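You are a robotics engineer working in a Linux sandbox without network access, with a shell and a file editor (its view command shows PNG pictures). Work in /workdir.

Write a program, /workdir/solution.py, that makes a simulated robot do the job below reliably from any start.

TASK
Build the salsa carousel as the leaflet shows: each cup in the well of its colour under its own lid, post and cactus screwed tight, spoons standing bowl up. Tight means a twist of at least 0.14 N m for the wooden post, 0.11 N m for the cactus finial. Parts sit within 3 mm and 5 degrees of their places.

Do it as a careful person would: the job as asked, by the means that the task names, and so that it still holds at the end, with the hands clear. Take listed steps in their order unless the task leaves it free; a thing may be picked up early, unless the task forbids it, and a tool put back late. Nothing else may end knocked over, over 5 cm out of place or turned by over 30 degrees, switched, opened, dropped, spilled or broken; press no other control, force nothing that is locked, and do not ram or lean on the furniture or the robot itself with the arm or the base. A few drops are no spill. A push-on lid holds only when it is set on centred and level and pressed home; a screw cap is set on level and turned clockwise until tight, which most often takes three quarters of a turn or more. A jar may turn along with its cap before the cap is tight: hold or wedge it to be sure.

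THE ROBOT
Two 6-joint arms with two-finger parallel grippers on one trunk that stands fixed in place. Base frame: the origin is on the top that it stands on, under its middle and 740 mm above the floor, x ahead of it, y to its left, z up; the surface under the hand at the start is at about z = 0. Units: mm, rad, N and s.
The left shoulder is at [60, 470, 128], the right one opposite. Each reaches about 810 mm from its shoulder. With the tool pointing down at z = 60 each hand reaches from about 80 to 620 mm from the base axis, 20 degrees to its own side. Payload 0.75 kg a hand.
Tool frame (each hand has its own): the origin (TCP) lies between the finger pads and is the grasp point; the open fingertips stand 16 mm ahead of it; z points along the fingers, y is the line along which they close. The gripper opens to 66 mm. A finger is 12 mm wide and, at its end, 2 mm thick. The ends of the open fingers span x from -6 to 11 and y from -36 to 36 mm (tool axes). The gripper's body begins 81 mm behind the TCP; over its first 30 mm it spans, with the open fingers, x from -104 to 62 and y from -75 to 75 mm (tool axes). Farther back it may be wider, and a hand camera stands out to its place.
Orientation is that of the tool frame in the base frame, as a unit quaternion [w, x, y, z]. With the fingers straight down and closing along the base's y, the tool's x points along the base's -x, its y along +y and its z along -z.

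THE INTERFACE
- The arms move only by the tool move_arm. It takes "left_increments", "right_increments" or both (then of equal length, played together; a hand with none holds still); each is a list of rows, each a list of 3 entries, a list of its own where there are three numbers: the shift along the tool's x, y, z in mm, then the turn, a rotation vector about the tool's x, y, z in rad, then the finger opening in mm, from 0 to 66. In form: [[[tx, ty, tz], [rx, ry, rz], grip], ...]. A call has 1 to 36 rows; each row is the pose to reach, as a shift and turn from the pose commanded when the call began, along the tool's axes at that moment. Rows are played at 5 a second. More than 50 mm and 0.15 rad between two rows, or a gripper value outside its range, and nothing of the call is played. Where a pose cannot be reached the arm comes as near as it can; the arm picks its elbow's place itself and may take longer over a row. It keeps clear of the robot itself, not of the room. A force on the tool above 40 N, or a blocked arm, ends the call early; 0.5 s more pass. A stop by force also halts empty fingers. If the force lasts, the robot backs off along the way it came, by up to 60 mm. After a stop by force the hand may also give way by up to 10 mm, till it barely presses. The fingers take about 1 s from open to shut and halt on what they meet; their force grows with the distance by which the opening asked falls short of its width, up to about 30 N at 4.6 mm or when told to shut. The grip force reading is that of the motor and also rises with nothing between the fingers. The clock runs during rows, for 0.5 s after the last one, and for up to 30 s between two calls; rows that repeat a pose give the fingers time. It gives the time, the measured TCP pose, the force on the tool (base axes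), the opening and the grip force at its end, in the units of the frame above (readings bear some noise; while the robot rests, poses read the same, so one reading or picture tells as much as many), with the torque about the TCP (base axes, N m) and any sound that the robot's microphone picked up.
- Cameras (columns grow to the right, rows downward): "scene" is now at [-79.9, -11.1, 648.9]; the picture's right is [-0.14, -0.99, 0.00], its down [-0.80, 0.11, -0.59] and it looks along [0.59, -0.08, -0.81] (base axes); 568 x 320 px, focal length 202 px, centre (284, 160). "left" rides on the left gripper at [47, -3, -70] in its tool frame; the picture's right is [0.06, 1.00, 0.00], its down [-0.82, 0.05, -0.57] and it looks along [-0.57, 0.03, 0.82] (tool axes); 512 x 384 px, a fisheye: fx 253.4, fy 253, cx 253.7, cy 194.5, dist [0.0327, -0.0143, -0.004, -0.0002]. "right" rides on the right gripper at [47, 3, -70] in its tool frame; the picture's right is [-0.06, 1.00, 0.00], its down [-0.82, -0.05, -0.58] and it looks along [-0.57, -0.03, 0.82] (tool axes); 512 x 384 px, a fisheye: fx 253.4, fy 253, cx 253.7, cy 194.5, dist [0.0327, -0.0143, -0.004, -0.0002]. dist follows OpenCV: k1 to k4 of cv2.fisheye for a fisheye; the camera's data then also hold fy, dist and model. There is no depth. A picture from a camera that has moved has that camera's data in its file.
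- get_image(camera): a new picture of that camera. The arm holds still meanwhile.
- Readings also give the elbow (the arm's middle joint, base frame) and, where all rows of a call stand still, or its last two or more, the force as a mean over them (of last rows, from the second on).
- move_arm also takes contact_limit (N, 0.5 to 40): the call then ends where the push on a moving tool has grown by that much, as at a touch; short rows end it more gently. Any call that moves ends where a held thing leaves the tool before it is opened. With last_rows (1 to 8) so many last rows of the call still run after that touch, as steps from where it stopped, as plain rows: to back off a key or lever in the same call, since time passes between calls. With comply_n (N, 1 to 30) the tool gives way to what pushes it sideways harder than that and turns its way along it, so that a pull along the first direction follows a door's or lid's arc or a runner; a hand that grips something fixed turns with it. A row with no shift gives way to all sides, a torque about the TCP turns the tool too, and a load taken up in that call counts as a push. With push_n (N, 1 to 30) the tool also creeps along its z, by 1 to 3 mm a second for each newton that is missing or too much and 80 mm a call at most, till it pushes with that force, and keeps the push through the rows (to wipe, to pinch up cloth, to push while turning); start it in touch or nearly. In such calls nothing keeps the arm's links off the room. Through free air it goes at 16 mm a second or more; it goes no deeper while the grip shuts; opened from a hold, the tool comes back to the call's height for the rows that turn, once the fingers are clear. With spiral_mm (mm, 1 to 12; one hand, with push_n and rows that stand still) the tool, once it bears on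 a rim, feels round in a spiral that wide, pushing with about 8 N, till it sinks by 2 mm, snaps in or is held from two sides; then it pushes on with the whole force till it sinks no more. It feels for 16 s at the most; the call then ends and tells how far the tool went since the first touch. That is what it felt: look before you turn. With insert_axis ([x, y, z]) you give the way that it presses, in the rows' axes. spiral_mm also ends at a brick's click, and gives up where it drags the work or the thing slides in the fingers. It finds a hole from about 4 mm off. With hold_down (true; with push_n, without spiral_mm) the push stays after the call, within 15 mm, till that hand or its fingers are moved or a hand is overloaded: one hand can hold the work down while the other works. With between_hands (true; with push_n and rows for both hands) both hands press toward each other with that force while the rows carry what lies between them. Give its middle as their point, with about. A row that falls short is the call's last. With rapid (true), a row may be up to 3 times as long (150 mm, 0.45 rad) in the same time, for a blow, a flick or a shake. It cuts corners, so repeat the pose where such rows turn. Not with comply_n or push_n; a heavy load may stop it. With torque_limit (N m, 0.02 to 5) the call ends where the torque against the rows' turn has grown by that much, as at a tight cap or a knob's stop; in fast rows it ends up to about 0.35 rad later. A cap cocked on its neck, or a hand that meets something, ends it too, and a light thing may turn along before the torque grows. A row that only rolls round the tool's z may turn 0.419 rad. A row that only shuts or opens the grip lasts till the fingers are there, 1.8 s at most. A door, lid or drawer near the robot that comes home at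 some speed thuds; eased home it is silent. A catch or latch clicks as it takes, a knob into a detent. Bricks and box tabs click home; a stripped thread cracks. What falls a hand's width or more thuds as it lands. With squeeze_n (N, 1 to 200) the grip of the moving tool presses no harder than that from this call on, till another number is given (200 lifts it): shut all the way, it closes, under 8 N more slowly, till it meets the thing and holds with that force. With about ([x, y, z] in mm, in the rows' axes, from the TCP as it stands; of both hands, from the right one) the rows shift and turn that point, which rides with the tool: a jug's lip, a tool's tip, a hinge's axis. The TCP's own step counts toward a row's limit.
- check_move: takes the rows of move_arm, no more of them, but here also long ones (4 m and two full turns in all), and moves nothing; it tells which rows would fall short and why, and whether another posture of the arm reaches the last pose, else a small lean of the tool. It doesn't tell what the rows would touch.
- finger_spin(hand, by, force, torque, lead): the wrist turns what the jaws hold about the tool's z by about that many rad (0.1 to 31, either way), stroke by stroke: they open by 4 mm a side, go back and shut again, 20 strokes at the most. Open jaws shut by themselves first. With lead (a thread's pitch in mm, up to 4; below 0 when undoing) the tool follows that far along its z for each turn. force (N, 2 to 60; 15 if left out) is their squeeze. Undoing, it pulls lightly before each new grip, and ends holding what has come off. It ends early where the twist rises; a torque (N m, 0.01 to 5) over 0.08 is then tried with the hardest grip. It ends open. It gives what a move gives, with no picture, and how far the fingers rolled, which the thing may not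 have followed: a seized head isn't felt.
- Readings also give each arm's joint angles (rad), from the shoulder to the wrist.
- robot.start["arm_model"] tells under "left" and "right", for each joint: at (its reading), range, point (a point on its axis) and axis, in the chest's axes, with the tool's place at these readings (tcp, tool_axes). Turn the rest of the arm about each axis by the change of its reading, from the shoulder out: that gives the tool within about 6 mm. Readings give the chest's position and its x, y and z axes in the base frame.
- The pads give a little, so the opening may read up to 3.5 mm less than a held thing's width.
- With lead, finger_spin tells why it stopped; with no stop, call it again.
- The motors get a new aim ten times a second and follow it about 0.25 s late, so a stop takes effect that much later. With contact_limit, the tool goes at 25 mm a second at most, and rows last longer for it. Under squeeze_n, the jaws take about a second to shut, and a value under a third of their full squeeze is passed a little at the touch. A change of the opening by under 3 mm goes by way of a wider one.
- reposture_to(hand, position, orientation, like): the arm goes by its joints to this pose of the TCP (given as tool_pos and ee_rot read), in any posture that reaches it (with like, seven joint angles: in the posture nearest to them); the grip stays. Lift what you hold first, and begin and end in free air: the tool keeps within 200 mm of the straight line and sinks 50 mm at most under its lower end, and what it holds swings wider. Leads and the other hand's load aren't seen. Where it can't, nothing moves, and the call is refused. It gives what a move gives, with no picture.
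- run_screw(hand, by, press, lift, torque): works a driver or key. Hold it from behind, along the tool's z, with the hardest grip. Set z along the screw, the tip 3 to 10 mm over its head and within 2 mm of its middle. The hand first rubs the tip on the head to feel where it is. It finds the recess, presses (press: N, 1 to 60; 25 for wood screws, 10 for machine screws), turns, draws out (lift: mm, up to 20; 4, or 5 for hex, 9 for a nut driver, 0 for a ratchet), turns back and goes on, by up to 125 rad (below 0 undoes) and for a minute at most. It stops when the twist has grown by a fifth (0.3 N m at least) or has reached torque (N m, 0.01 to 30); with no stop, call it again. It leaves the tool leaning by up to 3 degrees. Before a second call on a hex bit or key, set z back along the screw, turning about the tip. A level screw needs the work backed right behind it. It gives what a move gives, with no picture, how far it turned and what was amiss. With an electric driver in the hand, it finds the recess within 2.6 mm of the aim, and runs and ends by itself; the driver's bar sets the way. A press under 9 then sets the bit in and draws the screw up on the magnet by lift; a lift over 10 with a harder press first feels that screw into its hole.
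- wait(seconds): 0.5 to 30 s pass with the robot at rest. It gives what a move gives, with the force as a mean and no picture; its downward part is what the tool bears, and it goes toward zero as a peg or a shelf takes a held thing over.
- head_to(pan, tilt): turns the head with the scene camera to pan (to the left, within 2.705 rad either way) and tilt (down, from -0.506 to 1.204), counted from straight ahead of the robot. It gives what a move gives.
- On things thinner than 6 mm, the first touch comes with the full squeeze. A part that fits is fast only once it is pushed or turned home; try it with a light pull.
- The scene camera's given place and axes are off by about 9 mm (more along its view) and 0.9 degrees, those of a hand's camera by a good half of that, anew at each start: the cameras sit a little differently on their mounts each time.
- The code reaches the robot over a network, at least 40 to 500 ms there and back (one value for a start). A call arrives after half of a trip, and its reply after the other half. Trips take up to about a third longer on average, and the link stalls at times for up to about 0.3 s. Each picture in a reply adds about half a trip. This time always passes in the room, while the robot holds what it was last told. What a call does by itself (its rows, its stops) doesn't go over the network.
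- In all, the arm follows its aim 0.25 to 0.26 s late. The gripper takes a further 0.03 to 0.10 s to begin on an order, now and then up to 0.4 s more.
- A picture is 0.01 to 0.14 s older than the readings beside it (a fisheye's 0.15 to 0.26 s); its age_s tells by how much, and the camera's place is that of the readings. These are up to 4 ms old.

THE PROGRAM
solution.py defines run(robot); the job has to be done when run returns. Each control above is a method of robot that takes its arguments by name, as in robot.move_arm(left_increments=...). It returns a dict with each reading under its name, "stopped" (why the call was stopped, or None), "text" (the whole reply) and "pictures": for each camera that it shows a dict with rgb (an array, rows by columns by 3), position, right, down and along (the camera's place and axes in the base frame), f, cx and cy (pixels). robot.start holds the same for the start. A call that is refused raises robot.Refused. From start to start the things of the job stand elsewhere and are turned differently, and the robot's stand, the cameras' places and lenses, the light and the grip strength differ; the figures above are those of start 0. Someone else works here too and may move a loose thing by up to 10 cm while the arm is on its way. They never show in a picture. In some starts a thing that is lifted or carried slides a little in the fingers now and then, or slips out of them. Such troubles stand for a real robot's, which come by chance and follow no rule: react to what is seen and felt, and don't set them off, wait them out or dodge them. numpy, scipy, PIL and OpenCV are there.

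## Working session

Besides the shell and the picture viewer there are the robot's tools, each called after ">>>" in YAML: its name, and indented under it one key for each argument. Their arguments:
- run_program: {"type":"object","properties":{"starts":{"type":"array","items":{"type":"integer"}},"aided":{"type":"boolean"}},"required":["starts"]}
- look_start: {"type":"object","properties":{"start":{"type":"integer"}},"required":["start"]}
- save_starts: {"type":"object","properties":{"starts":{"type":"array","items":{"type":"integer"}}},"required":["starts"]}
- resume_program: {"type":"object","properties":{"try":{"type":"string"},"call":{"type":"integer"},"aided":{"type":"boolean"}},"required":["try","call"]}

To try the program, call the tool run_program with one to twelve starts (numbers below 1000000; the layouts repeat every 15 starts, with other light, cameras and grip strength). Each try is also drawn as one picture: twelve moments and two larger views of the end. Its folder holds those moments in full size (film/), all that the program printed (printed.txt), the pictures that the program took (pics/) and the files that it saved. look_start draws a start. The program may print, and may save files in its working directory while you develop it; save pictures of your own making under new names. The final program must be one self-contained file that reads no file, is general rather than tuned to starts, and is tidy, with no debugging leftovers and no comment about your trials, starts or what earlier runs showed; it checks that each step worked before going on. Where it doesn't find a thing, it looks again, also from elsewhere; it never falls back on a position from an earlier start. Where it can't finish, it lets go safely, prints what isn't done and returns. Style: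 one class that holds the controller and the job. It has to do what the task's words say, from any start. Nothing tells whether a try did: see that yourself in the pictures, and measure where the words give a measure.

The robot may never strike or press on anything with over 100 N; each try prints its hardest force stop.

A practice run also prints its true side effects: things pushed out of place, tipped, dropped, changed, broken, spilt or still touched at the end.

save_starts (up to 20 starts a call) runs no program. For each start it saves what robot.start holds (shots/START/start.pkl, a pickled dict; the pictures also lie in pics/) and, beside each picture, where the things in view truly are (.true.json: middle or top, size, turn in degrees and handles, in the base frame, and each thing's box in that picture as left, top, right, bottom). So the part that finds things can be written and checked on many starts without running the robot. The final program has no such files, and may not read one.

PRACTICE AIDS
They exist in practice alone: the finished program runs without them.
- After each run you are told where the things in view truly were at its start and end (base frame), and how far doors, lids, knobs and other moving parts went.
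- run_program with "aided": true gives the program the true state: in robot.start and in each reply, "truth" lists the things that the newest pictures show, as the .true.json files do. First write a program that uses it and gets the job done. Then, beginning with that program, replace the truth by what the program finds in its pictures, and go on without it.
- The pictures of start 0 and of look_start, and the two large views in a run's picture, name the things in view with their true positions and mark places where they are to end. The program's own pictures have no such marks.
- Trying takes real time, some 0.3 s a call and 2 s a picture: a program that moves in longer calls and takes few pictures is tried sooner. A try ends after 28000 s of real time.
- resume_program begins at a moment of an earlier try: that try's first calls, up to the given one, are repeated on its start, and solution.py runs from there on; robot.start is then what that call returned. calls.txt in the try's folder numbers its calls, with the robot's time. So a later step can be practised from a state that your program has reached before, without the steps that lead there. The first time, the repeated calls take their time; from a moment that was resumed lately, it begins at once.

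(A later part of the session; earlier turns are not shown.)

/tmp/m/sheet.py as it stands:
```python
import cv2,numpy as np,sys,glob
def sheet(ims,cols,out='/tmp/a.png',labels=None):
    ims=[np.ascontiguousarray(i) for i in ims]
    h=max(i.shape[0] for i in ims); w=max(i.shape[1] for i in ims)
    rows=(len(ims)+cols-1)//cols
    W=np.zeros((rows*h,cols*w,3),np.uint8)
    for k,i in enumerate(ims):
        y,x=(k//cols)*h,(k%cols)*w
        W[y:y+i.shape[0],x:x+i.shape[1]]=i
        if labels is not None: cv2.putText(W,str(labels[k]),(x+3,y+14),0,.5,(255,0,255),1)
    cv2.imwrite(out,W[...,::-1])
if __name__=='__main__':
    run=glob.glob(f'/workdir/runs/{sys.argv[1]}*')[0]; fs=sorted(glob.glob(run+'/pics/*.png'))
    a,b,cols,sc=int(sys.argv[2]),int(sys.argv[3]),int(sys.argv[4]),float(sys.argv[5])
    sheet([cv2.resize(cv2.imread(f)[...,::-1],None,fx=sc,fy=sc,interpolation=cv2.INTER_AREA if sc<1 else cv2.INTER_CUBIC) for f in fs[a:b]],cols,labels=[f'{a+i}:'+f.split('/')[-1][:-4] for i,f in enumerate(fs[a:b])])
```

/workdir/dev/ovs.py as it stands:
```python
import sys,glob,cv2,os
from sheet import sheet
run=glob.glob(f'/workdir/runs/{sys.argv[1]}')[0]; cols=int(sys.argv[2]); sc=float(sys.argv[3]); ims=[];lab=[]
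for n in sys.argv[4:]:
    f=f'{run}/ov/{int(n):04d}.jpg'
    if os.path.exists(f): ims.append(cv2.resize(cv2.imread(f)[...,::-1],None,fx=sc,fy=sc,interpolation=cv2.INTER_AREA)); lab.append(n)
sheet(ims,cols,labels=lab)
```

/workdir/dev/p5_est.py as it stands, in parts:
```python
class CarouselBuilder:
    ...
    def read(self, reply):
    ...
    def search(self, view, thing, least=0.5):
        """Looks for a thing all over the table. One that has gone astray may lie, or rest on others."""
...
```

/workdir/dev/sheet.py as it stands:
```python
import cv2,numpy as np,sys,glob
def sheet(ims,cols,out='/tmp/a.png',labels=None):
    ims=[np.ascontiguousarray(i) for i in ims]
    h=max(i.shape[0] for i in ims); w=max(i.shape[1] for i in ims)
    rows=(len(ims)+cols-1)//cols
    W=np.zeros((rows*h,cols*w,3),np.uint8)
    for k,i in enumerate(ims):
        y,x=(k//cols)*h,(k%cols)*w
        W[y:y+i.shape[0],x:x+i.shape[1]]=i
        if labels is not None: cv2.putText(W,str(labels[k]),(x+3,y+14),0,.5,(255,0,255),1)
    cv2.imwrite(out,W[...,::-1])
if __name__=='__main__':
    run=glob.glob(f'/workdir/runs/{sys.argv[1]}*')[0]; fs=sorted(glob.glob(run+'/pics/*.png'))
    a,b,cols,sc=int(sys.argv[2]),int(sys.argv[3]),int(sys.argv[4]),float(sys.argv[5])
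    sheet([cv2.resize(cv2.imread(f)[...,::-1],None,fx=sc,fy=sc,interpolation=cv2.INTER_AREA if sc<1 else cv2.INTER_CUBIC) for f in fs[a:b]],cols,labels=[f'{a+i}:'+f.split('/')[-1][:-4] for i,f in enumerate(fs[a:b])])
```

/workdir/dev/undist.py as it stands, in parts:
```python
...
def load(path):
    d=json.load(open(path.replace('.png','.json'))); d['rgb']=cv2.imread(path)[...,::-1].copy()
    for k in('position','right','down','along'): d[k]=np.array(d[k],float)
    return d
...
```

```bash
cd /workdir/runs/023_start105; grep -nE "SETBACK|PLAN cactus|LOWERED cactus|ASIDE" dev.txt | cut -c1-200; echo; n=$(grep -m1 "PLAN cactus" dev.txt | awk -F'[][]' '{print $2}'); awk -F'[][]' -v a=$n '$2>=a && $2<=a+45' dev.txt | cut -c1-210
```

```text
188:[149] SETBACK RuntimeError('the green cup does not show where it was') reach_for < pick < fit < advance < logged
493:[397] PLAN cactus ('left', 9.4, 75) cpu 0.3
510:[413] LOWERED cactus [-0.  -0.8  8.1] 0.5
515:[416] SETBACK RuntimeError('the turntable is not where it was') insert < fit < advance < logged
522:[422] LOWERED cactus [ 0.9 -1.1  0.6] 0.3
528:[427] PLAN cactus ('left', 9.1, 75) cpu 0.2
532:[429] SETBACK RuntimeError('the cactus does not show where it was') reach_for < pick < fit < advance < logged
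533:[429] PLAN cactus ('left', 10.0, 75) cpu 0.2
546:[440] SETBACK RuntimeError('the turntable is not where it was') insert < fit < advance < logged
553:[446] LOWERED cactus [-0.6 -0.8 -0.2] 0.2
559:[451] PLAN cactus ('left', 11.0, 75) cpu 0.2
561:[451] ASIDE cactus
562:[451] PLAN cactus ('left', 8.1, 90) cpu 0.0
563:[451] PLAN cactus None cpu 0.1
564:[451] PLAN cactus None cpu 0.1
565:[451] PLAN cactus None cpu 0.1
566:[451] PLAN cactus None cpu 0.1
567:[451] PLAN cactus None cpu 0.1
568:[451] PLAN cactus None cpu 0.1
569:[451] PLAN cactus None cpu 0.1
570:[451] PLAN cactus None cpu 0.1
571:[451] PLAN cactus ('left', 9.2, 90) cpu 0.2
588:[468] LOWERED cactus [-1.  -0.4 -0.9] 0.1
593:[472] PLAN cactus ('left', 8.4, 75) cpu 0.2
612:[490] SETBACK RuntimeError('a pose is beyond the left arm') joints_for < slide < insert < fit < advance < logged
619:[497] LOWERED cactus [ 1.3 -0.7  2.2] 0.2
623:[500] PLAN cactus ('left', 11.5, 75) cpu 0.2
625:[500] ASIDE cactus
626:[500] PLAN cactus ('left', 9.1, 75) cpu 0.1
627:[500] PLAN cactus None cpu 0.1
628:[500] PLAN cactus None cpu 0.1
629:[500] PLAN cactus None cpu 0.1
630:[500] PLAN cactus None cpu 0.1
631:[500] PLAN cactus None cpu 0.1
632:[500] PLAN cactus None cpu 0.1
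633:[500] PLAN cactus None cpu 0.1
634:[500] PLAN cactus None cpu 0.1
635:[500] PLAN cactus ('left', 10.3, 75) cpu 0.3
638:[502] SETBACK RuntimeError('the cactus does not show where it was') reach_for < pick < set_aside < set_aside < fit < advance
639:[502] PLAN cactus ('left', 8.1, 75) cpu 0.1
654:[515] SETBACK RuntimeError('the left arm was stopped: stopped in row 12 (left hand): the force on the tool passed its limit at 49 N (the readings are from after the stop); the commanded pose is no
659:[517] PLAN cactus ('left', 10.5, 75) cpu 0.1
686:[533] LOWERED cactus [ 0.7 -0.5  6.4] 0.9
700:[540] LOWERED cactus [-0.1 -0.7  7.8] 0.9
714:[547] LOWERED cactus [-0.1 -0.1  7.4] 0.4
730:[555] LOWERED cactus [0.1 0.  7.1] 0.8
750:[565] LOWERED cactus [-1.  -0.6  4.1] 0.4
760:[569] PLAN cactus ('left', 2.0, 0) cpu 0.1

[397]   play l 9 at [215.2  27.1 132.5] miss [-0.1  0.1 -1.7  0.4  0.1 -0.1] w 61.8 F [ 0.7 -0.8 -4.9] Tz -0.03  j5 -88.9 -89.7
[397] CHECKPOINT left 5 t 937.4 cpu 61 wall 1325
[397] PLAN cactus ('left', 9.4, 75) cpu 0.3
[397] MAKE ROOM cactus ()
[399]   play l 50 at [366.3 201.7  77.8] miss [-3.7  1.2  0.1 -0.3  0.6  0.2] w 42.0 F [ 1.1 -2.3  4.2] Tz 0.12  j5 134.2 133.5
[400] look left ['cactus'] True cactus:0.77/0.3/0.3 FAIL:  yaws [97.0, 104.0, None, None]
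[401]   play l 5 at [371.  211.2  43.1] miss [-0.8 -0.8 -0.7 -0.2  0.  -0.1] w 42.0 F [ 0.6 -1.5  4.1] Tz 0.1  j5 134.9 134.3
[402] look left ['cactus'] True cactus:0.79/0.4/0.6 FAIL:  yaws [97.0, 104.0, None, None]
[403]   play l 10 at [372.5 218.8  20.1] miss [-0.4 -0.7 -0.9 -0.1 -0.   0.1] w 42.0 F [ 0.2 -1.3  4.1] Tz 0.09  j5 135.6 134.8
[404] look left ['cactus'] True cactus:0.71/0.4/1.1 FAIL:  yaws [97.0, 104.0, None, None]
[405]   play l 0 at [373.1 219.8  19.8] miss [ 0.5  1.2 -0.7  0.2 -0.  -0. ] w 20.5 F [-0.3  0.5  2. ] Tz 0.0  j5 135.6 134.8
[406]   play l 8 at [372.5 219.9  50.4] miss [-0.6  0.   0.6 -0.2  0.2  0.3] w 19.6 F [ 0.1 -0.7 -5.7] Tz -0.07  j5 134.3 133.3
[407] look left ['cactus'] True cactus:0.79/0.9/5.9 FAIL:  yaws [97.0, 104.0, None, None]
[408]   play l 29 at [272.1  47.8 173.3] miss [ 2.2  0.4 -3.4 -0.5 -1.   0.5] w 19.6 F [-3.1  2.4  1.5] Tz 0.11  j5 65.6 65.8
[409] look left ['cactus', 'turntable'] True cactus:0.85/0.2/0.3 post:0.65/1.2/5.5 yellow cup:0.69/0.1/0.3 collar:0.69/0.1/0.2 FAIL:  turntable err [-6.1  3.7 -0.1] tilt 0/0.1 yaws [97.0, 104.0, None, None]
[410]   play l 3 at [269.9  48.5 167. ] miss [ 0.2  0.2 -0.4  0.1  0.1 -0.3] w 19.6 F [ 11.1 -10.2  -3.7] Tz -0.26  j5 64.6 64.6
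[411] look left ['cactus'] True cactus:0.86/0.2/0.2 post:0.51/0.8/0.3 yellow cup:0.67/0.4/0.3 collar:0.65/0.4/0.1 FAIL:turntable  yaws [97.0, 104.0, None, None]
[412]   play l 4 at [269.5  48.  159.4] miss [-0.3 -0.3  0.8 -0.1  0.   0.2] w 19.6 F [-1.1  1.2  3.1] Tz -0.09  j5 63.1 63.2
[413]   play l 6 at [269.8  47.5 154.6] miss [-0.  -0.7  5.3 -0.5  0.1  0.1] w 19.6 F [-2.4  1.7  6.3] Tz 0.08 contact j5 62.2 62.1
[413] LOWERED cactus [-0.  -0.8  8.1] 0.5
[414]   play l 7 at [270.   47.6 165.9] miss [ 0.3  0.1 -0.7  0.1 -0.1 -0.1] w 19.6 F [ 2.3 -1.  -5.8] Tz 0.12 contact j5 63.8 64.1
[414] CAUGHT False
[415]   play l 4 at [269.8  48.2 177.1] miss [-0.  -0.  -0.4 -0.3 -0.2  0. ] w 19.6 F [-0.1 -1.9 -5.9] Tz 0.21  j5 65.2 66.0
[416] look left ['cactus', 'turntable'] False cactus:0.86/0.1/0.1 post:0.85/0.6/8.0 collar:0.66/0.5/0.3 FAIL:turntable,yellow cup  turntable err [-6.   3.7 -0.1] tilt 0/0.1 yaws [97.0, 104.0, None, None]
[416] SETBACK RuntimeError('the turntable is not where it was') insert < fit < advance < logged
[417]   play l 0 at [269.7  48.5 178.3] miss [-1.  -0.3  1.7 -0.2 -0.1 -0.1] w 19.6 F [ 1.2 -2.1 -4.6] Tz 0.2  j5 65.2 66.0
[418]   play l 29 at [370.8 217.6  58.2] miss [-2.6 -1.6  3.  -0.  -0.   1.4] w 19.6 F [ 0.7 -1.   3.4] Tz 0.08  j5 135.3 134.7
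[419]   play l 6 at [373.2 218.9  44.3] miss [-0.1 -0.4 -1.8  0.1  0.3  0.1] w 19.6 F [-0.5 -0.2  2.3] Tz 0.11  j5 134.3 133.6
[420]   play l 6 at [373.6 219.4  34.9] miss [ 0.2  0.1  0.6 -0.  -0.2  0.3] w 19.6 F [ 0.7 -1.1  3.2] Tz 0.08 contact j5 135.2 134.3
[421]   play l 6 at [374.  218.4  25.7] miss [ 0.7 -0.9  1.3 -0.3 -0.2 -0.1] w 19.6 F [ 1.3 -1.7  3.1] Tz 0.11 contact j5 135.2 134.7
[422]   play l 4 at [374.2 218.2  19.8] miss [ 0.8 -1.1  2.7 -0.2 -0.4 -0.2] w 19.6 F [0.6 0.1 4.9] Tz 0.12 contact j5 135.5 135.0
[422] LOWERED cactus [ 0.9 -1.1  0.6] 0.3
[423]   play l 2 at [374.2 218.2  19.7] miss [-0.   0.  -0.1  0.   0.  -0. ] w 19.6 F [-5.5  5.1  3.3] Tz -0.05  j5 135.5 135.0
[424]   play l 0 at [374.1 218.3  19.4] miss [-0.   0.  -0.4  0.   0.  -0. ] w 32.3 F [-2.5  2.   3.1] Tz 0.01  j5 135.5 135.0
[425]   play l 9 at [372.5 199.3  77.9] miss [ 1.6 -0.2  1.6 -0.1 -0.3  0. ] w 32.3 F [ 1.1 -0.2 -5.6] Tz -0.1  j5 134.5 133.7
[426]   play l 32 at [264.7  44.2 187.9] miss [ 2.6 -0.4 -0.6 -0.  -0.8  0.4] w 65.6 F [  7.2 -14.7   4.3] Tz 0.04  j5 5.4 4.4
[427] look left ['turntable'] True turntable:0.71/0.8/0.1 post:0.86/0.8/8.5 yellow lid:1.00/0.3/0.1 yellow cup:1.00/0.1/0.1 red lid:1.00/0.3/0.1 red cup:0.88/0.2/0.1 blue cup:1.00/0.2/0.1 blue lid:1.00/0.2/0.3 
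[427] PLAN cactus ('left', 9.1, 75) cpu 0.2
[427] MAKE ROOM cactus ()
[428]   play l 32 at [369.2 201.6  80.2] miss [-1.9  0.3  1.2 -0.1  0.6  0.3] w 41.7 F [ 1.4 -0.7  4.2] Tz 0.11  j5 133.2 132.4
[429] look left ['cactus'] True cactus:0.78/3.8/20.8 FAIL:  yaws [97.0, 104.0, None, None]
[429] SETBACK RuntimeError('the cactus does not show where it was') reach_for < pick < fit < advance < logged
[429] PLAN cactus ('left', 10.0, 75) cpu 0.2
[429] MAKE ROOM cactus ()
[430]   play l 2 at [367.3 199.5  77.1] miss [-0.4 -0.9 -0.5 -0.1  0.  -0.3] w 41.7 F [-6.5  7.  -0.5] Tz -0.03  j5 134.5 133.8
[431] look left ['cactus'] True cactus:0.77/0.5/1.4 FAIL:  yaws [97.0, 104.0, None, None]
[432]   play l 5 at [367.6 211.7  42.8] miss [-1.  -0.2 -0.3  0.1  0.1 -0.1] w 41.7 F [ 0.8 -1.1  4.3] Tz 0.1  j5 136.0 135.3
[433] look left ['cactus'] True cactus:0.73/0.3/0.7 FAIL:  yaws [97.0, 104.0, None, None]
[434]   play l 10 at [370.2 219.2  21. ] miss [ 0.3 -0.1  0.4 -0.2  0.2 -0.1] w 41.7 F [ 1.7 -1.4  3.9] Tz 0.13  j5 136.3 136.0
[435] look left ['cactus'] True cactus:0.76/0.2/0.4 FAIL:  yaws [97.0, 104.0, None, None]
[436]   play l 0 at [370.4 219.6  20.1] miss [ 0.3  0.3 -1.4 -0.1 -0.1 -0.1] w 20.6 F [-1.7  1.7  3.4] Tz -0.01  j5 136.3 136.0
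[437]   play l 8 at [370.1 220.1  49.6] miss [-0.3  0.5 -0.5  0.2  0.1  0.4] w 20.6 F [ 0.6 -0.1 -7.5] Tz -0.09  j5 135.2 134.4
[438] look left ['cactus'] True cactus:0.82/0.4/1.4 FAIL:  yaws [97.0, 104.0, None, None]
[439]   play l 30 at [271.9  47.2 174.7] miss [ 1.  -0.7 -2.2 -0.4 -0.9  0.7] w 20.6 F [ 1.8 -0.8  3.8] Tz -0.17  j5 66.3 66.4
[440] look left ['cactus', 'turntable'] False cactus:0.80/0.1/1.4 post:0.62/0.9/0.5 collar:0.71/0.3/0.2 FAIL:turntable  turntable err [-6.5  3.7 -0.1] tilt 0/0.1 yaws [97.0, 104.0, None, None]
[440] SETBACK RuntimeError('the turntable is not where it was') insert < fit < advance < logged
[441]   play l 0 at [272.1  47.3 173.7] miss [-0.5 -0.6 -0.3 -0.   0.   0. ] w 20.6 F [-0.3  0.5  2.4] Tz -0.12  j5 66.3 66.4
[442]   play l 30 at [369.6 218.   61.4] miss [-0.4 -1.6  5.  -0.1 -0.1  1.3] w 20.6 F [ 1.4 -0.6  2.9] Tz 0.09  j5 136.2 135.5
```

```bash
cd /workdir/runs/023_start105; awk -F'[][]' '$2>=484 && $2<=533' dev.txt | cut -c1-200; cd /workdir/dev; python3 ovs.py 023_start105 3 1 409 411 416 440 488 517
```

```text
[484] look left ['cactus'] True cactus:0.81/0.4/0.5 FAIL:  yaws [97.0, 104.0, None, None]
[485]   play l 0 at [ 127.4 -102.4   19.6] miss [-0.1 -0.7 -0.6 -0.2 -0.2 -0.4] w 20.4 F [-0.8  5.6  1.9] Tz 0.11  j5 -45.5 -46.7
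[486]   play l 8 at [ 126.5 -101.4   48.4] miss [-0.9  1.1 -1.2  0.6  0.  -0.3] w 20.4 F [-0.1 -2.4 -5.1] Tz 0.06  j5 -44.4 -45.3
[487] look left ['cactus'] True cactus:0.82/0.3/0.6 FAIL:  yaws [97.0, 104.0, None, None]
[489]   play l 39 at [269.   46.7 181.8] miss [-1.1 -0.8  4.7 -1.5  0.4  1.7] w 19.4 F [ 1.7 -1.6  3.7] Tz -0.18  j5 65.9 66.0
[490] look left ['cactus', 'turntable'] True cactus:0.79/2.1/14.1 post:0.75/0.8/0.5 yellow cup:0.60/1.0/0.8 collar:0.64/0.3/0.2 turntable:0.52/0.8/0.7 FAIL:  turntable err [-6.6  3.6 -0.1] tilt 0/0.1 
[490] SETBACK RuntimeError('a pose is beyond the left arm') joints_for < slide < insert < fit < advance < logged
[491]   play l 0 at [268.8  46.5 180.9] miss [-1.1 -0.6 -0.  -0.   0.1 -0. ] w 19.4 F [ 0.1 -0.5  2.7] Tz -0.17  j5 65.9 66.0
[493]   play l 39 at [ 128.9 -105.5   53.9] miss [ 1.7 -3.6  0.3  0.7 -0.7  0.6] w 19.4 F [ 0.3 -1.6  3.5] Tz 0.0  j5 -42.8 -44.2
[494]   play l 5 at [ 127.1 -101.6   43.2] miss [ 0.   0.4 -1.4 -0.1 -0.1 -0. ] w 19.4 F [  3.7 -17.3  -1.7] Tz -0.04  j5 -44.8 -46.0
[495]   play l 6 at [ 128.3 -100.7   33.4] miss [ 1.2  1.2  0.2 -0.1 -0.1  0. ] w 19.4 F [-1.7  5.2  1.5] Tz 0.09 contact j5 -45.2 -46.3
[496]   play l 6 at [ 128.9 -101.4   26.1] miss [ 1.7  0.5  2.9 -0.1 -0.2  0.2] w 19.4 F [ 0.6 -1.8  3.1] Tz -0.05 contact j5 -45.3 -46.7
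[497]   play l 5 at [ 128.4 -102.6   19.7] miss [ 1.3 -0.6  4.2 -0.3 -0.2  0.1] w 19.4 F [0.  0.2 5.2] Tz -0.08 contact j5 -45.6 -47.0
[497] LOWERED cactus [ 1.3 -0.7  2.2] 0.2
[498]   play l 2 at [ 128.4 -102.6   19.6] miss [ 0.  -0.  -0.1  0.   0.   0.1] w 19.4 F [ 0.3 -3.   3. ] Tz -0.05  j5 -45.5 -46.8
[499]   play l 0 at [ 128.3 -102.7   19.5] miss [-0.1 -0.1 -0.1 -0.1  0.1 -0.1] w 32.3 F [-0.5 -2.5  0.8] Tz 0.02  j5 -45.7 -46.8
[500]   play l 9 at [138.6 -86.8  77.7] miss [ 0.4 -0.2  1.2 -0.  -0.1  0.1] w 32.3 F [ 0.3 -0.9 -6. ] Tz 0.05  j5 -45.4 -46.5
[500] PLAN cactus ('left', 11.5, 75) cpu 0.2
[500] MAKE ROOM cactus ()
[500] ASIDE cactus
[500] PLAN cactus ('left', 9.1, 75) cpu 0.1
[500] PLAN cactus None cpu 0.1
[500] PLAN cactus None cpu 0.1
[500] PLAN cactus None cpu 0.1
[500] PLAN cactus None cpu 0.1
[500] PLAN cactus None cpu 0.1
[500] PLAN cactus None cpu 0.1
[500] PLAN cactus None cpu 0.1
[500] PLAN cactus None cpu 0.1
[500] PLAN cactus ('left', 10.3, 75) cpu 0.3
[501]   play l 1 at [137.8 -83.3  79.8] miss [-0.5  1.1  0.5  0.1  0.1  0.1] w 42.6 F [  3.7 -17.8  -1.1] Tz -0.04  j5 -45.9 -47.3
[502] look left ['cactus'] True cactus:0.67/4.7/19.0 FAIL:  yaws [97.0, 104.0, None, None]
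[502] SETBACK RuntimeError('the cactus does not show where it was') reach_for < pick < set_aside < set_aside < fit < advance
[502] PLAN cactus ('left', 8.1, 75) cpu 0.1
[502] MAKE ROOM cactus ()
[503]   play l 4 at [131.  -90.8  80.3] miss [ 0.  -1.1  1.3 -0.  -0.2 -0.5] w 42.6 F [-1.9 15.4 -2.8] Tz 0.01  j5 -38.5 -39.3
[504] look left ['cactus'] True cactus:0.83/0.7/14.4 FAIL:  yaws [97.0, 104.0, None, None]
[505]   play l 6 at [122.4 -87.7  41.4] miss [ 1.1  2.9 -0.6  0.3 -0.   0.2] w 42.6 F [  1.7 -15.   -1.9] Tz 0.07  j5 -30.6 -31.6
[506] look left ['cactus'] True cactus:0.88/1.2/2.0 FAIL:  yaws [97.0, 104.0, None, None]
[507]   play l 10 at [ 124.7 -102.6   24.8] miss [ 0.9 -2.2  4.2 -0.5 -0.3  0.1] w 42.4 F [-0.1  7.5  5. ] Tz -0.04  j5 -28.9 -30.3
[508]   play l 9 at [123.4 -99.7  24.5] miss [-0.4  0.7  3.9  0.1  0.4  0. ] w 43.0 F [-0.8  3.3 15.6] Tz -0.07  j5 -29.7 -30.7
[509]   play l 11 at [ 122.8 -100.5   24.7] miss [-0.9 -0.1  4.1  0.  -0.2 -0.4] w 42.9 F [-0.8 10.3 20.4] Tz -0.13  j5 -29.5 -30.3
[510]   play l 11 at [ 123.6 -100.6   24.9] miss [-0.2 -0.1  4.4 -0.5 -0.1 -0.1] w 43.1 F [-2.3 11.2 23.8] Tz -0.14  j5 -29.4 -30.0
[511] look left ['cactus'] True cactus:0.86/0.8/0.4 FAIL:  yaws [97.0, 104.0, None, None]
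[512]   play l 6 at [ 125.  -101.8   24.9] miss [ 0.9 -1.8  4.2 -0.4 -0.2  0.1] w 42.8 F [-1.2 12.4 26.1] Tz -0.13  j5 -29.1 -29.9
[513]   play l 9 at [ 124.9 -101.6   24.9] miss [ 0.9 -1.6  4.2 -0.7  0.1  0.2] w 43.0 F [-1.  10.7 27.9] Tz -0.21  j5 -29.1 -29.9
[514]   play l 11 at [ 124.3 -100.8   24.7] miss [ 0.3 -0.8  4.1 -0.3 -0.1  0.1] w 43.0 F [-0.7 13.8 34.1] Tz -0.15  j5 -29.1 -30.1
[515] TEXT move_arm stopped in row 12 (left hand): the force on the tool passed its limit at 49 N (the readings are from after the stop); the commanded pose is now the measured one ['stops so far: 1, 
[515] SETBACK RuntimeError('the left arm was stopped: stopped in row 12 (left hand): the force on the tool passed its limit at 49 N (the readings are from after the stop); the commanded pose is now th
[516] TEXT move_arm None ['stops so far: 1, the hardest at 49 N']
[516]   play l 0 at [ 124.3 -100.6   24.9] miss [-0.1 -0.   0.1 -0.   0.   0. ] w 42.4 F [-0.1 -3.5  0.8] Tz 0.01  j5 -29.5 -29.5
[517] TEXT move_arm None ['stops so far: 1, the hardest at 49 N']
[517]   play l 9 at [119.  -76.3  76.4] miss [ 0.8  0.4 -3.3  0.4  0.1  0. ] w 42.4 F [  1.2 -13.1  -3.2] Tz -0.02  j5 -29.8 -29.6
[517] PLAN cactus ('left', 10.5, 75) cpu 0.1
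[517] MAKE ROOM cactus ()
[518] TEXT move_arm None ['stops so far: 1, the hardest at 49 N']
[518]   play l 4 at [134.  -84.9  79.6] miss [-0.7 -0.1  1.4 -0.5 -0.   0.1] w 42.4 F [-1.9 12.5 -1.1] Tz 0.03  j5 -41.8 -41.6
[519] look left ['cactus'] True cactus:0.84/0.5/0.4 FAIL:  yaws [97.0, 104.0, None, None]
[520] TEXT move_arm None ['stops so far: 1, the hardest at 49 N']
[520]   play l 5 at [130.5 -94.5  43. ] miss [ 0.7 -0.1 -0.8  0.2  0.   0.1] w 42.4 F [-2.2 12.8  0.9] Tz -0.07  j5 -41.7 -41.4
[521] look left ['cactus'] True cactus:0.86/0.1/0.3 FAIL:  yaws [97.0, 104.0, None, None]
[522] TEXT move_arm None ['stops so far: 1, the hardest at 49 N']
[522]   play l 10 at [ 126.3 -100.4   20.7] miss [-0.3  0.5 -0.2  0.1 -0.1 -0.3] w 42.4 F [-2.1 12.6  1.4] Tz -0.1  j5 -42.1 -41.8
[523] look left ['cactus'] True cactus:0.82/0.2/0.6 FAIL:  yaws [97.0, 104.0, None, None]
[524] TEXT move_arm None ['stops so far: 1, the hardest at 49 N']
[524]   play l 0 at [ 126.3 -101.    20.9] miss [-0.1 -1.1 -0.1 -0.2 -0.1  0. ] w 20.3 F [-1.3  8.7  2.4] Tz -0.07  j5 -42.1 -41.8
[525] TEXT move_arm None ['stops so far: 1, the hardest at 49 N']
[525]   play l 8 at [ 125.2 -100.6   48.5] miss [-1.1  0.4 -2.4  0.4  0.  -0.2] w 20.3 F [ 0.7 -1.4 -6.3] Tz 0.03  j5 -41.0 -40.5
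[526] look left ['cactus'] True cactus:0.84/0.4/0.3 FAIL:  yaws [97.0, 104.0, None, None]
[527] TEXT move_arm None ['stops so far: 1, the hardest at 49 N']
[528] TEXT move_arm None ['stops so far: 1, the hardest at 49 N']
[528]   play l 39 at [270.6  50.4 175.6] miss [-0.9  2.4 -1.7  0.4  0.7  0.2] w 20.3 F [-3.3  2.3 -0.3] Tz 0.02  j5 66.3 66.7
[529] look left ['cactus', 'turntable'] True turntable:0.55/0.4/0.2 cactus:0.84/0.4/1.1 post:0.76/0.7/0.7 yellow cup:0.53/0.3/0.3 collar:0.62/0.3/0.2 FAIL:  turntable err [-6.2  2.8 -0.1] tilt 0/0.1 y
[530] TEXT move_arm None ['stops so far: 1, the hardest at 49 N']
[530]   play l 4 at [272.9  46.3 169.9] miss [ 1.  -1.4  2.3 -0.4 -0.5 -0.2] w 20.3 F [-10.4   8.5  -0.3] Tz 0.15  j5 65.4 65.7
[531] look left ['cactus'] True cactus:0.87/0.1/0.6 post:0.66/1.1/0.3 collar:0.69/0.2/0.1 FAIL:turntable  yaws [97.0, 104.0, None, None]
[532] TEXT move_arm None ['stops so far: 1, the hardest at 49 N']
[532]   play l 5 at [271.3  47.8 157.4] miss [-0.7  0.2 -1.4  0.1  0.3 -0.2] w 20.3 F [ 1.8 -2.2  2.5] Tz -0.08  j5 64.2 64.7
[533] TEXT move_arm None ['stops so far: 1, the hardest at 49 N']
[533]   play l 6 at [272.7  47.2 153. ] miss [ 0.7 -0.4  5.6 -0.7  0.5  0.2] w 19.9 F [ 3.3 -1.5  8.8] Tz -0.18 contact j5 63.0 63.3
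[533] LOWERED cactus [ 0.7 -0.5  6.4] 0.9
```

View /tmp/a.png

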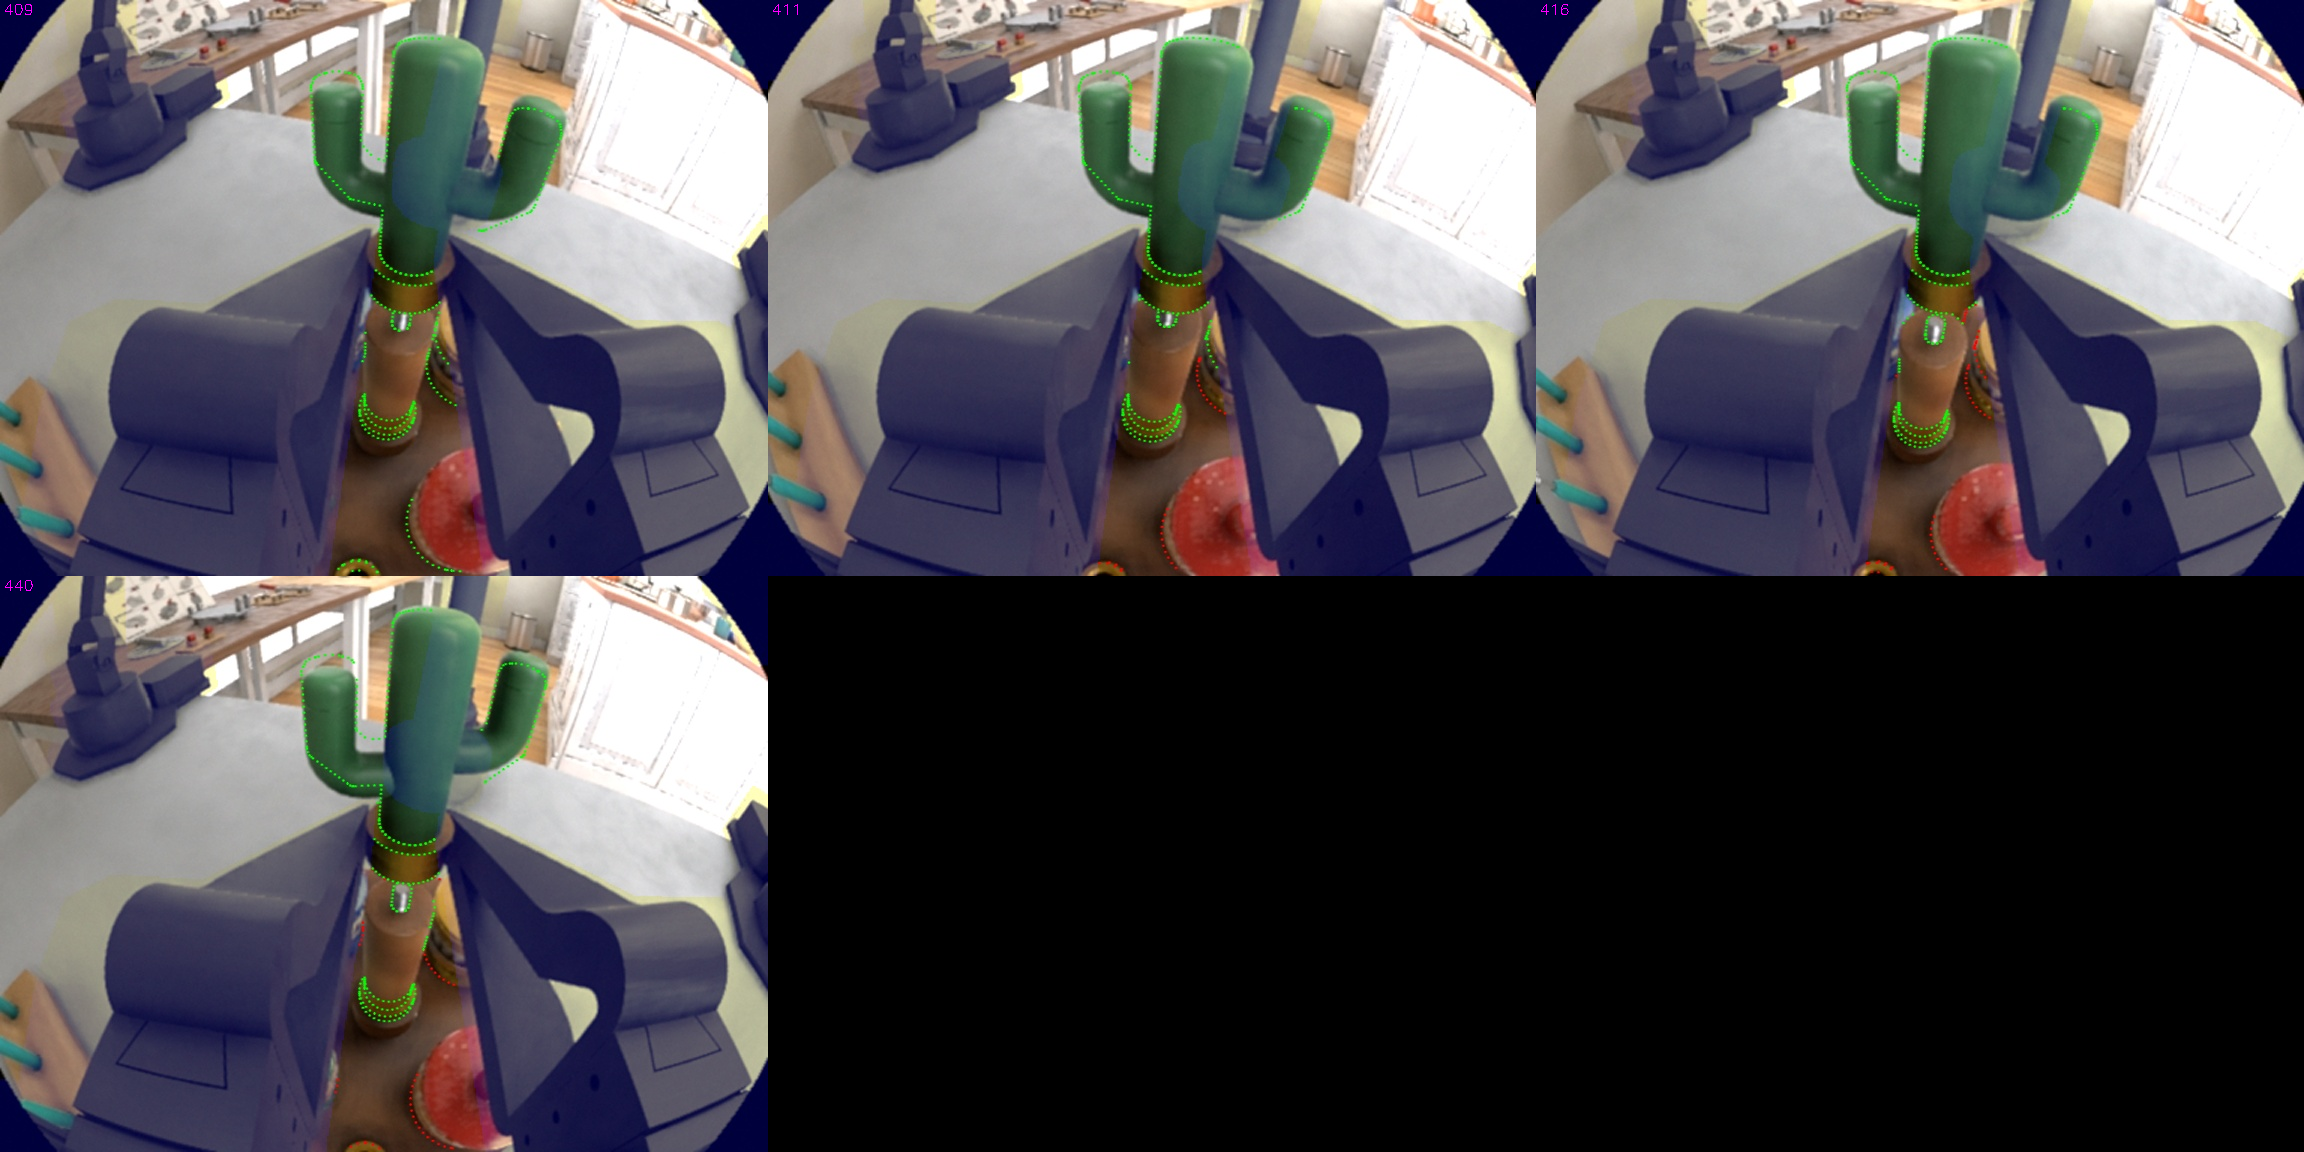

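```bash
cd /workdir/dev; cat > t_bias.py <<'E'
import pickle, sys, numpy as np, glob, re
np.set_printoptions(precision=1, suppress=True, linewidth=200, floatmode='fixed', sign=' ')
name=sys.argv[1]
num=lambda s: np.array([float(x) for x in s.split()])
for d in sorted(glob.glob('/workdir/runs/02[1-9]_*')):
    try: log = pickle.load(open(d+'/log.pkl','rb'))
    except Exception: continue
    looks=[(n,r) for n,kind,k,r in log if kind=='look']
    L=open(d+'/dev.txt').read().split('\n'); out=[]
    plays=[(int(l[1:l.index(']')]), num(re.search(r'at \[(.*?)\]',l)[1]), num(re.search(r'miss \[(.*?)\]',l)[1]),'contact' in l) for l in L if '  play ' in l]
    for l in L:
        if 'LOWERED '+name in l:
            n=int(l[1:l.index(']')]); off=num(re.search(name+r' \[(.*?)\]',l)[1])
            r=[r for m,r in looks if m<n][-1]; T=r['tool']; P=r['things'][name][0]; H=r['things']['post' if name=='cactus' else 'foot'][0]
            if np.linalg.norm((P-H)[:2,3])>15: continue
            a=np.cross(T[:3,1],[0,0,1]); y=T[:3,1]
            free=[p for p in plays if p[0]<n and not p[3]][-1]; last=[p for p in plays if p[0]<=n][-1]
            lever=P[:3,3]-T[:3,3]
            tip=lambda p: p[2][:3]+np.cross(np.radians(p[2][3:]),lever)
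            pre=off-tip(last)+tip(free)
            out.append(f'({pre@a:4.1f},{pre@y:4.1f})->({off@a:4.1f},{off@y:4.1f}) {off[2]:4.1f}')
            info=f'tilt {np.degrees(np.arccos(-T[2,2])):3.0f} xz {T[2,0]:4.1f} w {r["width"]:.0f}'
    if out: print(d[-12:],info,' | '.join(out))
E
python3 t_bias.py cactus; echo; python3 t_bias.py post
```

```text
021_start100 tilt  22 xz -0.4 w 14 ( 0.3, 0.2)->( 0.4,-0.3)  6.0 | ( 0.3, 0.1)->( 0.6,-0.2)  5.3
021_start101 tilt  12 xz -0.2 w 14 (-0.3,-0.3)->( 1.2, 0.3)  4.7
/021_start88 tilt  92 xz  1.0 w 46 ( 0.2,-0.7)->(-0.5, 0.3)  7.9 | ( 0.1, 0.1)->(-0.1, 0.7)  7.5 | ( 0.3,-0.9)->(-1.6, 0.9)  7.4
/021_start89 tilt   1 xz  0.0 w 14 (-0.0, 0.1)->( 1.3, 0.1)  5.7 | (-0.3,-0.1)->( 2.0, 0.3)  5.4
/021_start90 tilt  77 xz  1.0 w 46 ( 2.0,-0.0)->( 0.4,-2.4)  6.8 | ( 0.2, 0.3)->(-0.6, 1.1)  7.2 | ( 0.1,-0.2)->(-0.0,-1.8)  7.4 | (-0.6,-0.0)->(-0.9,-1.0)  6.9 | (-0.1, 0.0)->(-0.7,-1.0)  3.9
/021_start91 tilt   1 xz -0.0 w 14 ( 0.5, 0.6)->( 1.2,-0.2)  5.9 | ( 0.1,-0.7)->( 0.7, 0.1)  6.3 | (-0.2,-0.4)->(-0.6, 0.3)  6.5 | (-0.2, 0.2)->( 1.6, 0.1)  6.9 | (-0.4, 2.1)->( 0.3, 1.6)  9.2 | (-0.1,-0.5)->( 1.4, 0.2)  6.3
/021_start92 tilt   1 xz -0.0 w 47 (-1.0, 0.0)->( 1.4,-0.1)  5.0
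/021_start93 tilt   1 xz -0.0 w 14 (-0.0,-0.1)->( 1.1, 0.3)  4.5
/021_start94 tilt  12 xz -0.2 w 47 ( 1.2, 0.6)->( 1.9, 0.7)  4.9
/021_start95 tilt  12 xz  0.2 w 14 ( 0.6, 0.0)->(-0.7, 0.9)  5.2
/021_start96 tilt  12 xz -0.2 w 46 (-0.9,-0.5)->( 1.3, 0.1)  4.9
/021_start97 tilt   1 xz -0.0 w 14 (-1.1,-0.2)->( 1.2, 0.3)  4.9
/022_start88 tilt  72 xz -0.9 w 19 ( 0.3,-0.4)->( 1.7, 0.1)  7.6 | (-0.1, 0.8)->( 1.0, 1.9)  8.2 | ( 0.6,-1.1)->( 1.5, 0.9)  8.1 | (-0.6,-0.2)->(-0.9, 2.3) 11.8 | ( 0.3, 0.1)->(-1.4, 2.0)  7.6
023_start102 tilt  22 xz -0.4 w 14 (-0.0,-0.5)->( 1.1, 0.5)  6.8 | ( 0.3, 0.1)->( 0.7,-0.1)  4.3
023_start103 tilt  57 xz  0.8 w 20 ( 0.1, 0.5)->( 0.3,-0.4)  7.7 | (-0.1,-0.3)->(-0.0,-0.7)  7.5 | ( 0.5, 0.1)->(-0.5, 0.2)  7.3 | ( 0.6,-0.0)->(-0.1,-0.2)  7.1 | ( 0.4, 0.1)->(-0.8, 0.3)  4.2
023_start105 tilt  67 xz  0.9 w 20 (-0.4,-0.2)->(-0.4,-0.7)  8.1 | (-0.2,-0.3)->( 0.3,-1.4)  0.6 | (-0.0, 0.3)->(-0.8,-0.5) -0.2 | ( 0.1, 0.4)->( 1.0,-1.2)  2.2 | (-0.6, 0.5)->( 0.5,-0.8)  6.4 | (-0.5,-0.2)->(-0.4,-0.5)  7.8 | (-0.0, 0.6)->(-0.1, 0.0)  7.4 | (-0.0, 0.2)->( 0.1,-0.0)  7.1 | ( 0.1, 0.7)->(-1.2, 0.0)  4.1
023_start118 tilt  60 xz  0.9 w 20 ( 0.5, 0.0)->(-0.8,-0.3)  4.5
023_start120 tilt  70 xz  0.9 w 20 (-0.0, 0.2)->(-1.5, 0.0)  4.7
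023_start135 tilt  75 xz  1.0 w 20 ( 0.3, 0.3)->( 0.4,-0.3)  8.3 | ( 0.4, 0.2)->( 0.1,-0.4)  8.0 | ( 0.2,-0.1)->( 0.1,-0.9)  7.6 | (-0.3, 0.8)->(-0.4,-0.3)  7.4 | (-0.6, 0.4)->(-0.5, 0.1)  4.4
023_start148 tilt  52 xz  0.8 w 20 ( 0.4,-0.7)->( 0.1,-0.4)  7.5 | (-0.8,-0.1)->(-0.2,-0.6)  8.2 | (-0.4, 0.1)->(-0.4,-0.6)  8.3 | (-0.4, 0.3)->(-1.4, 0.1)  5.4
023_start150 tilt  76 xz  1.0 w 21 ( 1.7, 1.0)->(-0.6,-1.5) -0.4 | (-0.2,-0.5)->(-1.0, 0.7)  5.0
023_start163 tilt  50 xz  0.8 w 19 (-0.3,-0.3)->( 0.5,-0.8)  7.2 | (-0.2,-0.1)->( 0.4,-0.6)  5.7 | ( 0.6, 0.2)->( 0.3, 0.4)  6.7 | ( 0.3,-0.3)->(-0.7,-0.2)  7.0 | (-0.5,-0.1)->(-0.4, 0.3)  3.9
/023_start98 tilt  13 xz -0.2 w 46 ( 0.1,-0.3)->( 1.6,-0.1)  3.6
/023_start99 tilt  12 xz -0.2 w 14 (-0.2, 0.1)->( 1.8, 0.5)  4.1

021_start100 tilt  24 xz  0.4 w 23 ( 0.4,-0.9)->(-0.3,-1.9) 14.8 | ( 0.6, 0.3)->(-0.6,-0.8)  7.7
021_start101 tilt   1 xz  0.0 w 23 (-0.5,-0.8)->(-1.3,-1.1)  7.7
/021_start88 tilt   1 xz  0.0 w 23 (-0.3,-0.4)->(-0.1,-0.2)  7.1
/021_start89 tilt   1 xz  0.0 w 23 ( 0.2, 0.0)->( 0.0,-1.3)  8.3
/021_start90 tilt   0 xz  0.0 w 23 ( 0.9,-0.0)->( 0.4,-0.2)  7.2
/021_start91 tilt   1 xz  0.0 w 23 ( 0.0,-0.0)->( 1.0,-0.6)  5.4
/021_start92 tilt   0 xz  0.0 w 23 (-0.4, 0.3)->(-0.1,-0.3)  5.7
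/021_start93 tilt   0 xz -0.0 w 23 ( 0.1, 0.4)->( 0.7, 0.3)  6.0
/021_start94 tilt   1 xz  0.0 w 23 ( 0.2,-0.6)->(-0.9,-0.0)  7.7
/021_start95 tilt  62 xz  0.9 w 23 (-0.5, 0.2)->( 0.6, 0.8)  7.1
/021_start96 tilt   1 xz  0.0 w 23 ( 0.0,-0.5)->(-1.3,-0.5)  8.2
/021_start97 tilt   1 xz -0.0 w 23 ( 0.4,-0.4)->( 4.7, 0.5) 14.3 | ( 0.3,-0.8)->( 0.4,-0.3)  6.2
023_start102 tilt  12 xz  0.2 w 22 ( 0.2, 0.8)->(-1.9, 0.4)  7.0
023_start103 tilt   1 xz  0.0 w 23 (-0.0, 0.0)->(-0.6, 0.6)  6.9
023_start105 tilt   1 xz  0.0 w 23 (-0.3,-0.3)->(-0.6,-0.5)  7.3
023_start118 tilt   1 xz  0.0 w 23 ( 0.0, 0.1)->( 0.5, 0.1)  6.4
023_start120 tilt   1 xz  0.0 w 23 (-0.0, 0.7)->( 0.8,-0.2)  5.9
023_start133 tilt  60 xz  0.9 w 22 (-0.3, 0.8)->( 6.9, 0.3) 14.0 | (-0.2,-0.0)->( 6.1,-0.1) 12.9 | ( 0.2,-0.7)->( 7.0,-0.7) 14.4 | (-0.2,-0.7)->( 7.3,-0.8) 13.5 | ( 1.5, 0.2)->( 5.9, 0.1) 16.0 | (-0.1,-0.2)->(-1.1,-0.4)  1.6
023_start135 tilt   0 xz -0.0 w 23 ( 0.0, 0.8)->(-0.7,-0.0)  7.6
023_start148 tilt   0 xz  0.0 w 23 (-0.9, 0.4)->( 0.4, 0.4)  6.8
023_start150 tilt   1 xz  0.0 w 23 (-0.1, 0.7)->(-0.1, 0.2)  7.0
023_start163 tilt   1 xz  0.0 w 23 (-0.5, 0.2)->(-1.9, 0.2)  8.1
/023_start98 tilt  12 xz -0.2 w 23 (-0.6,-0.0)->( 0.5,-0.3)  6.8
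/023_start99 tilt  12 xz -0.2 w 23 (-0.3, 0.0)->( 0.6,-0.2)  6.2
```

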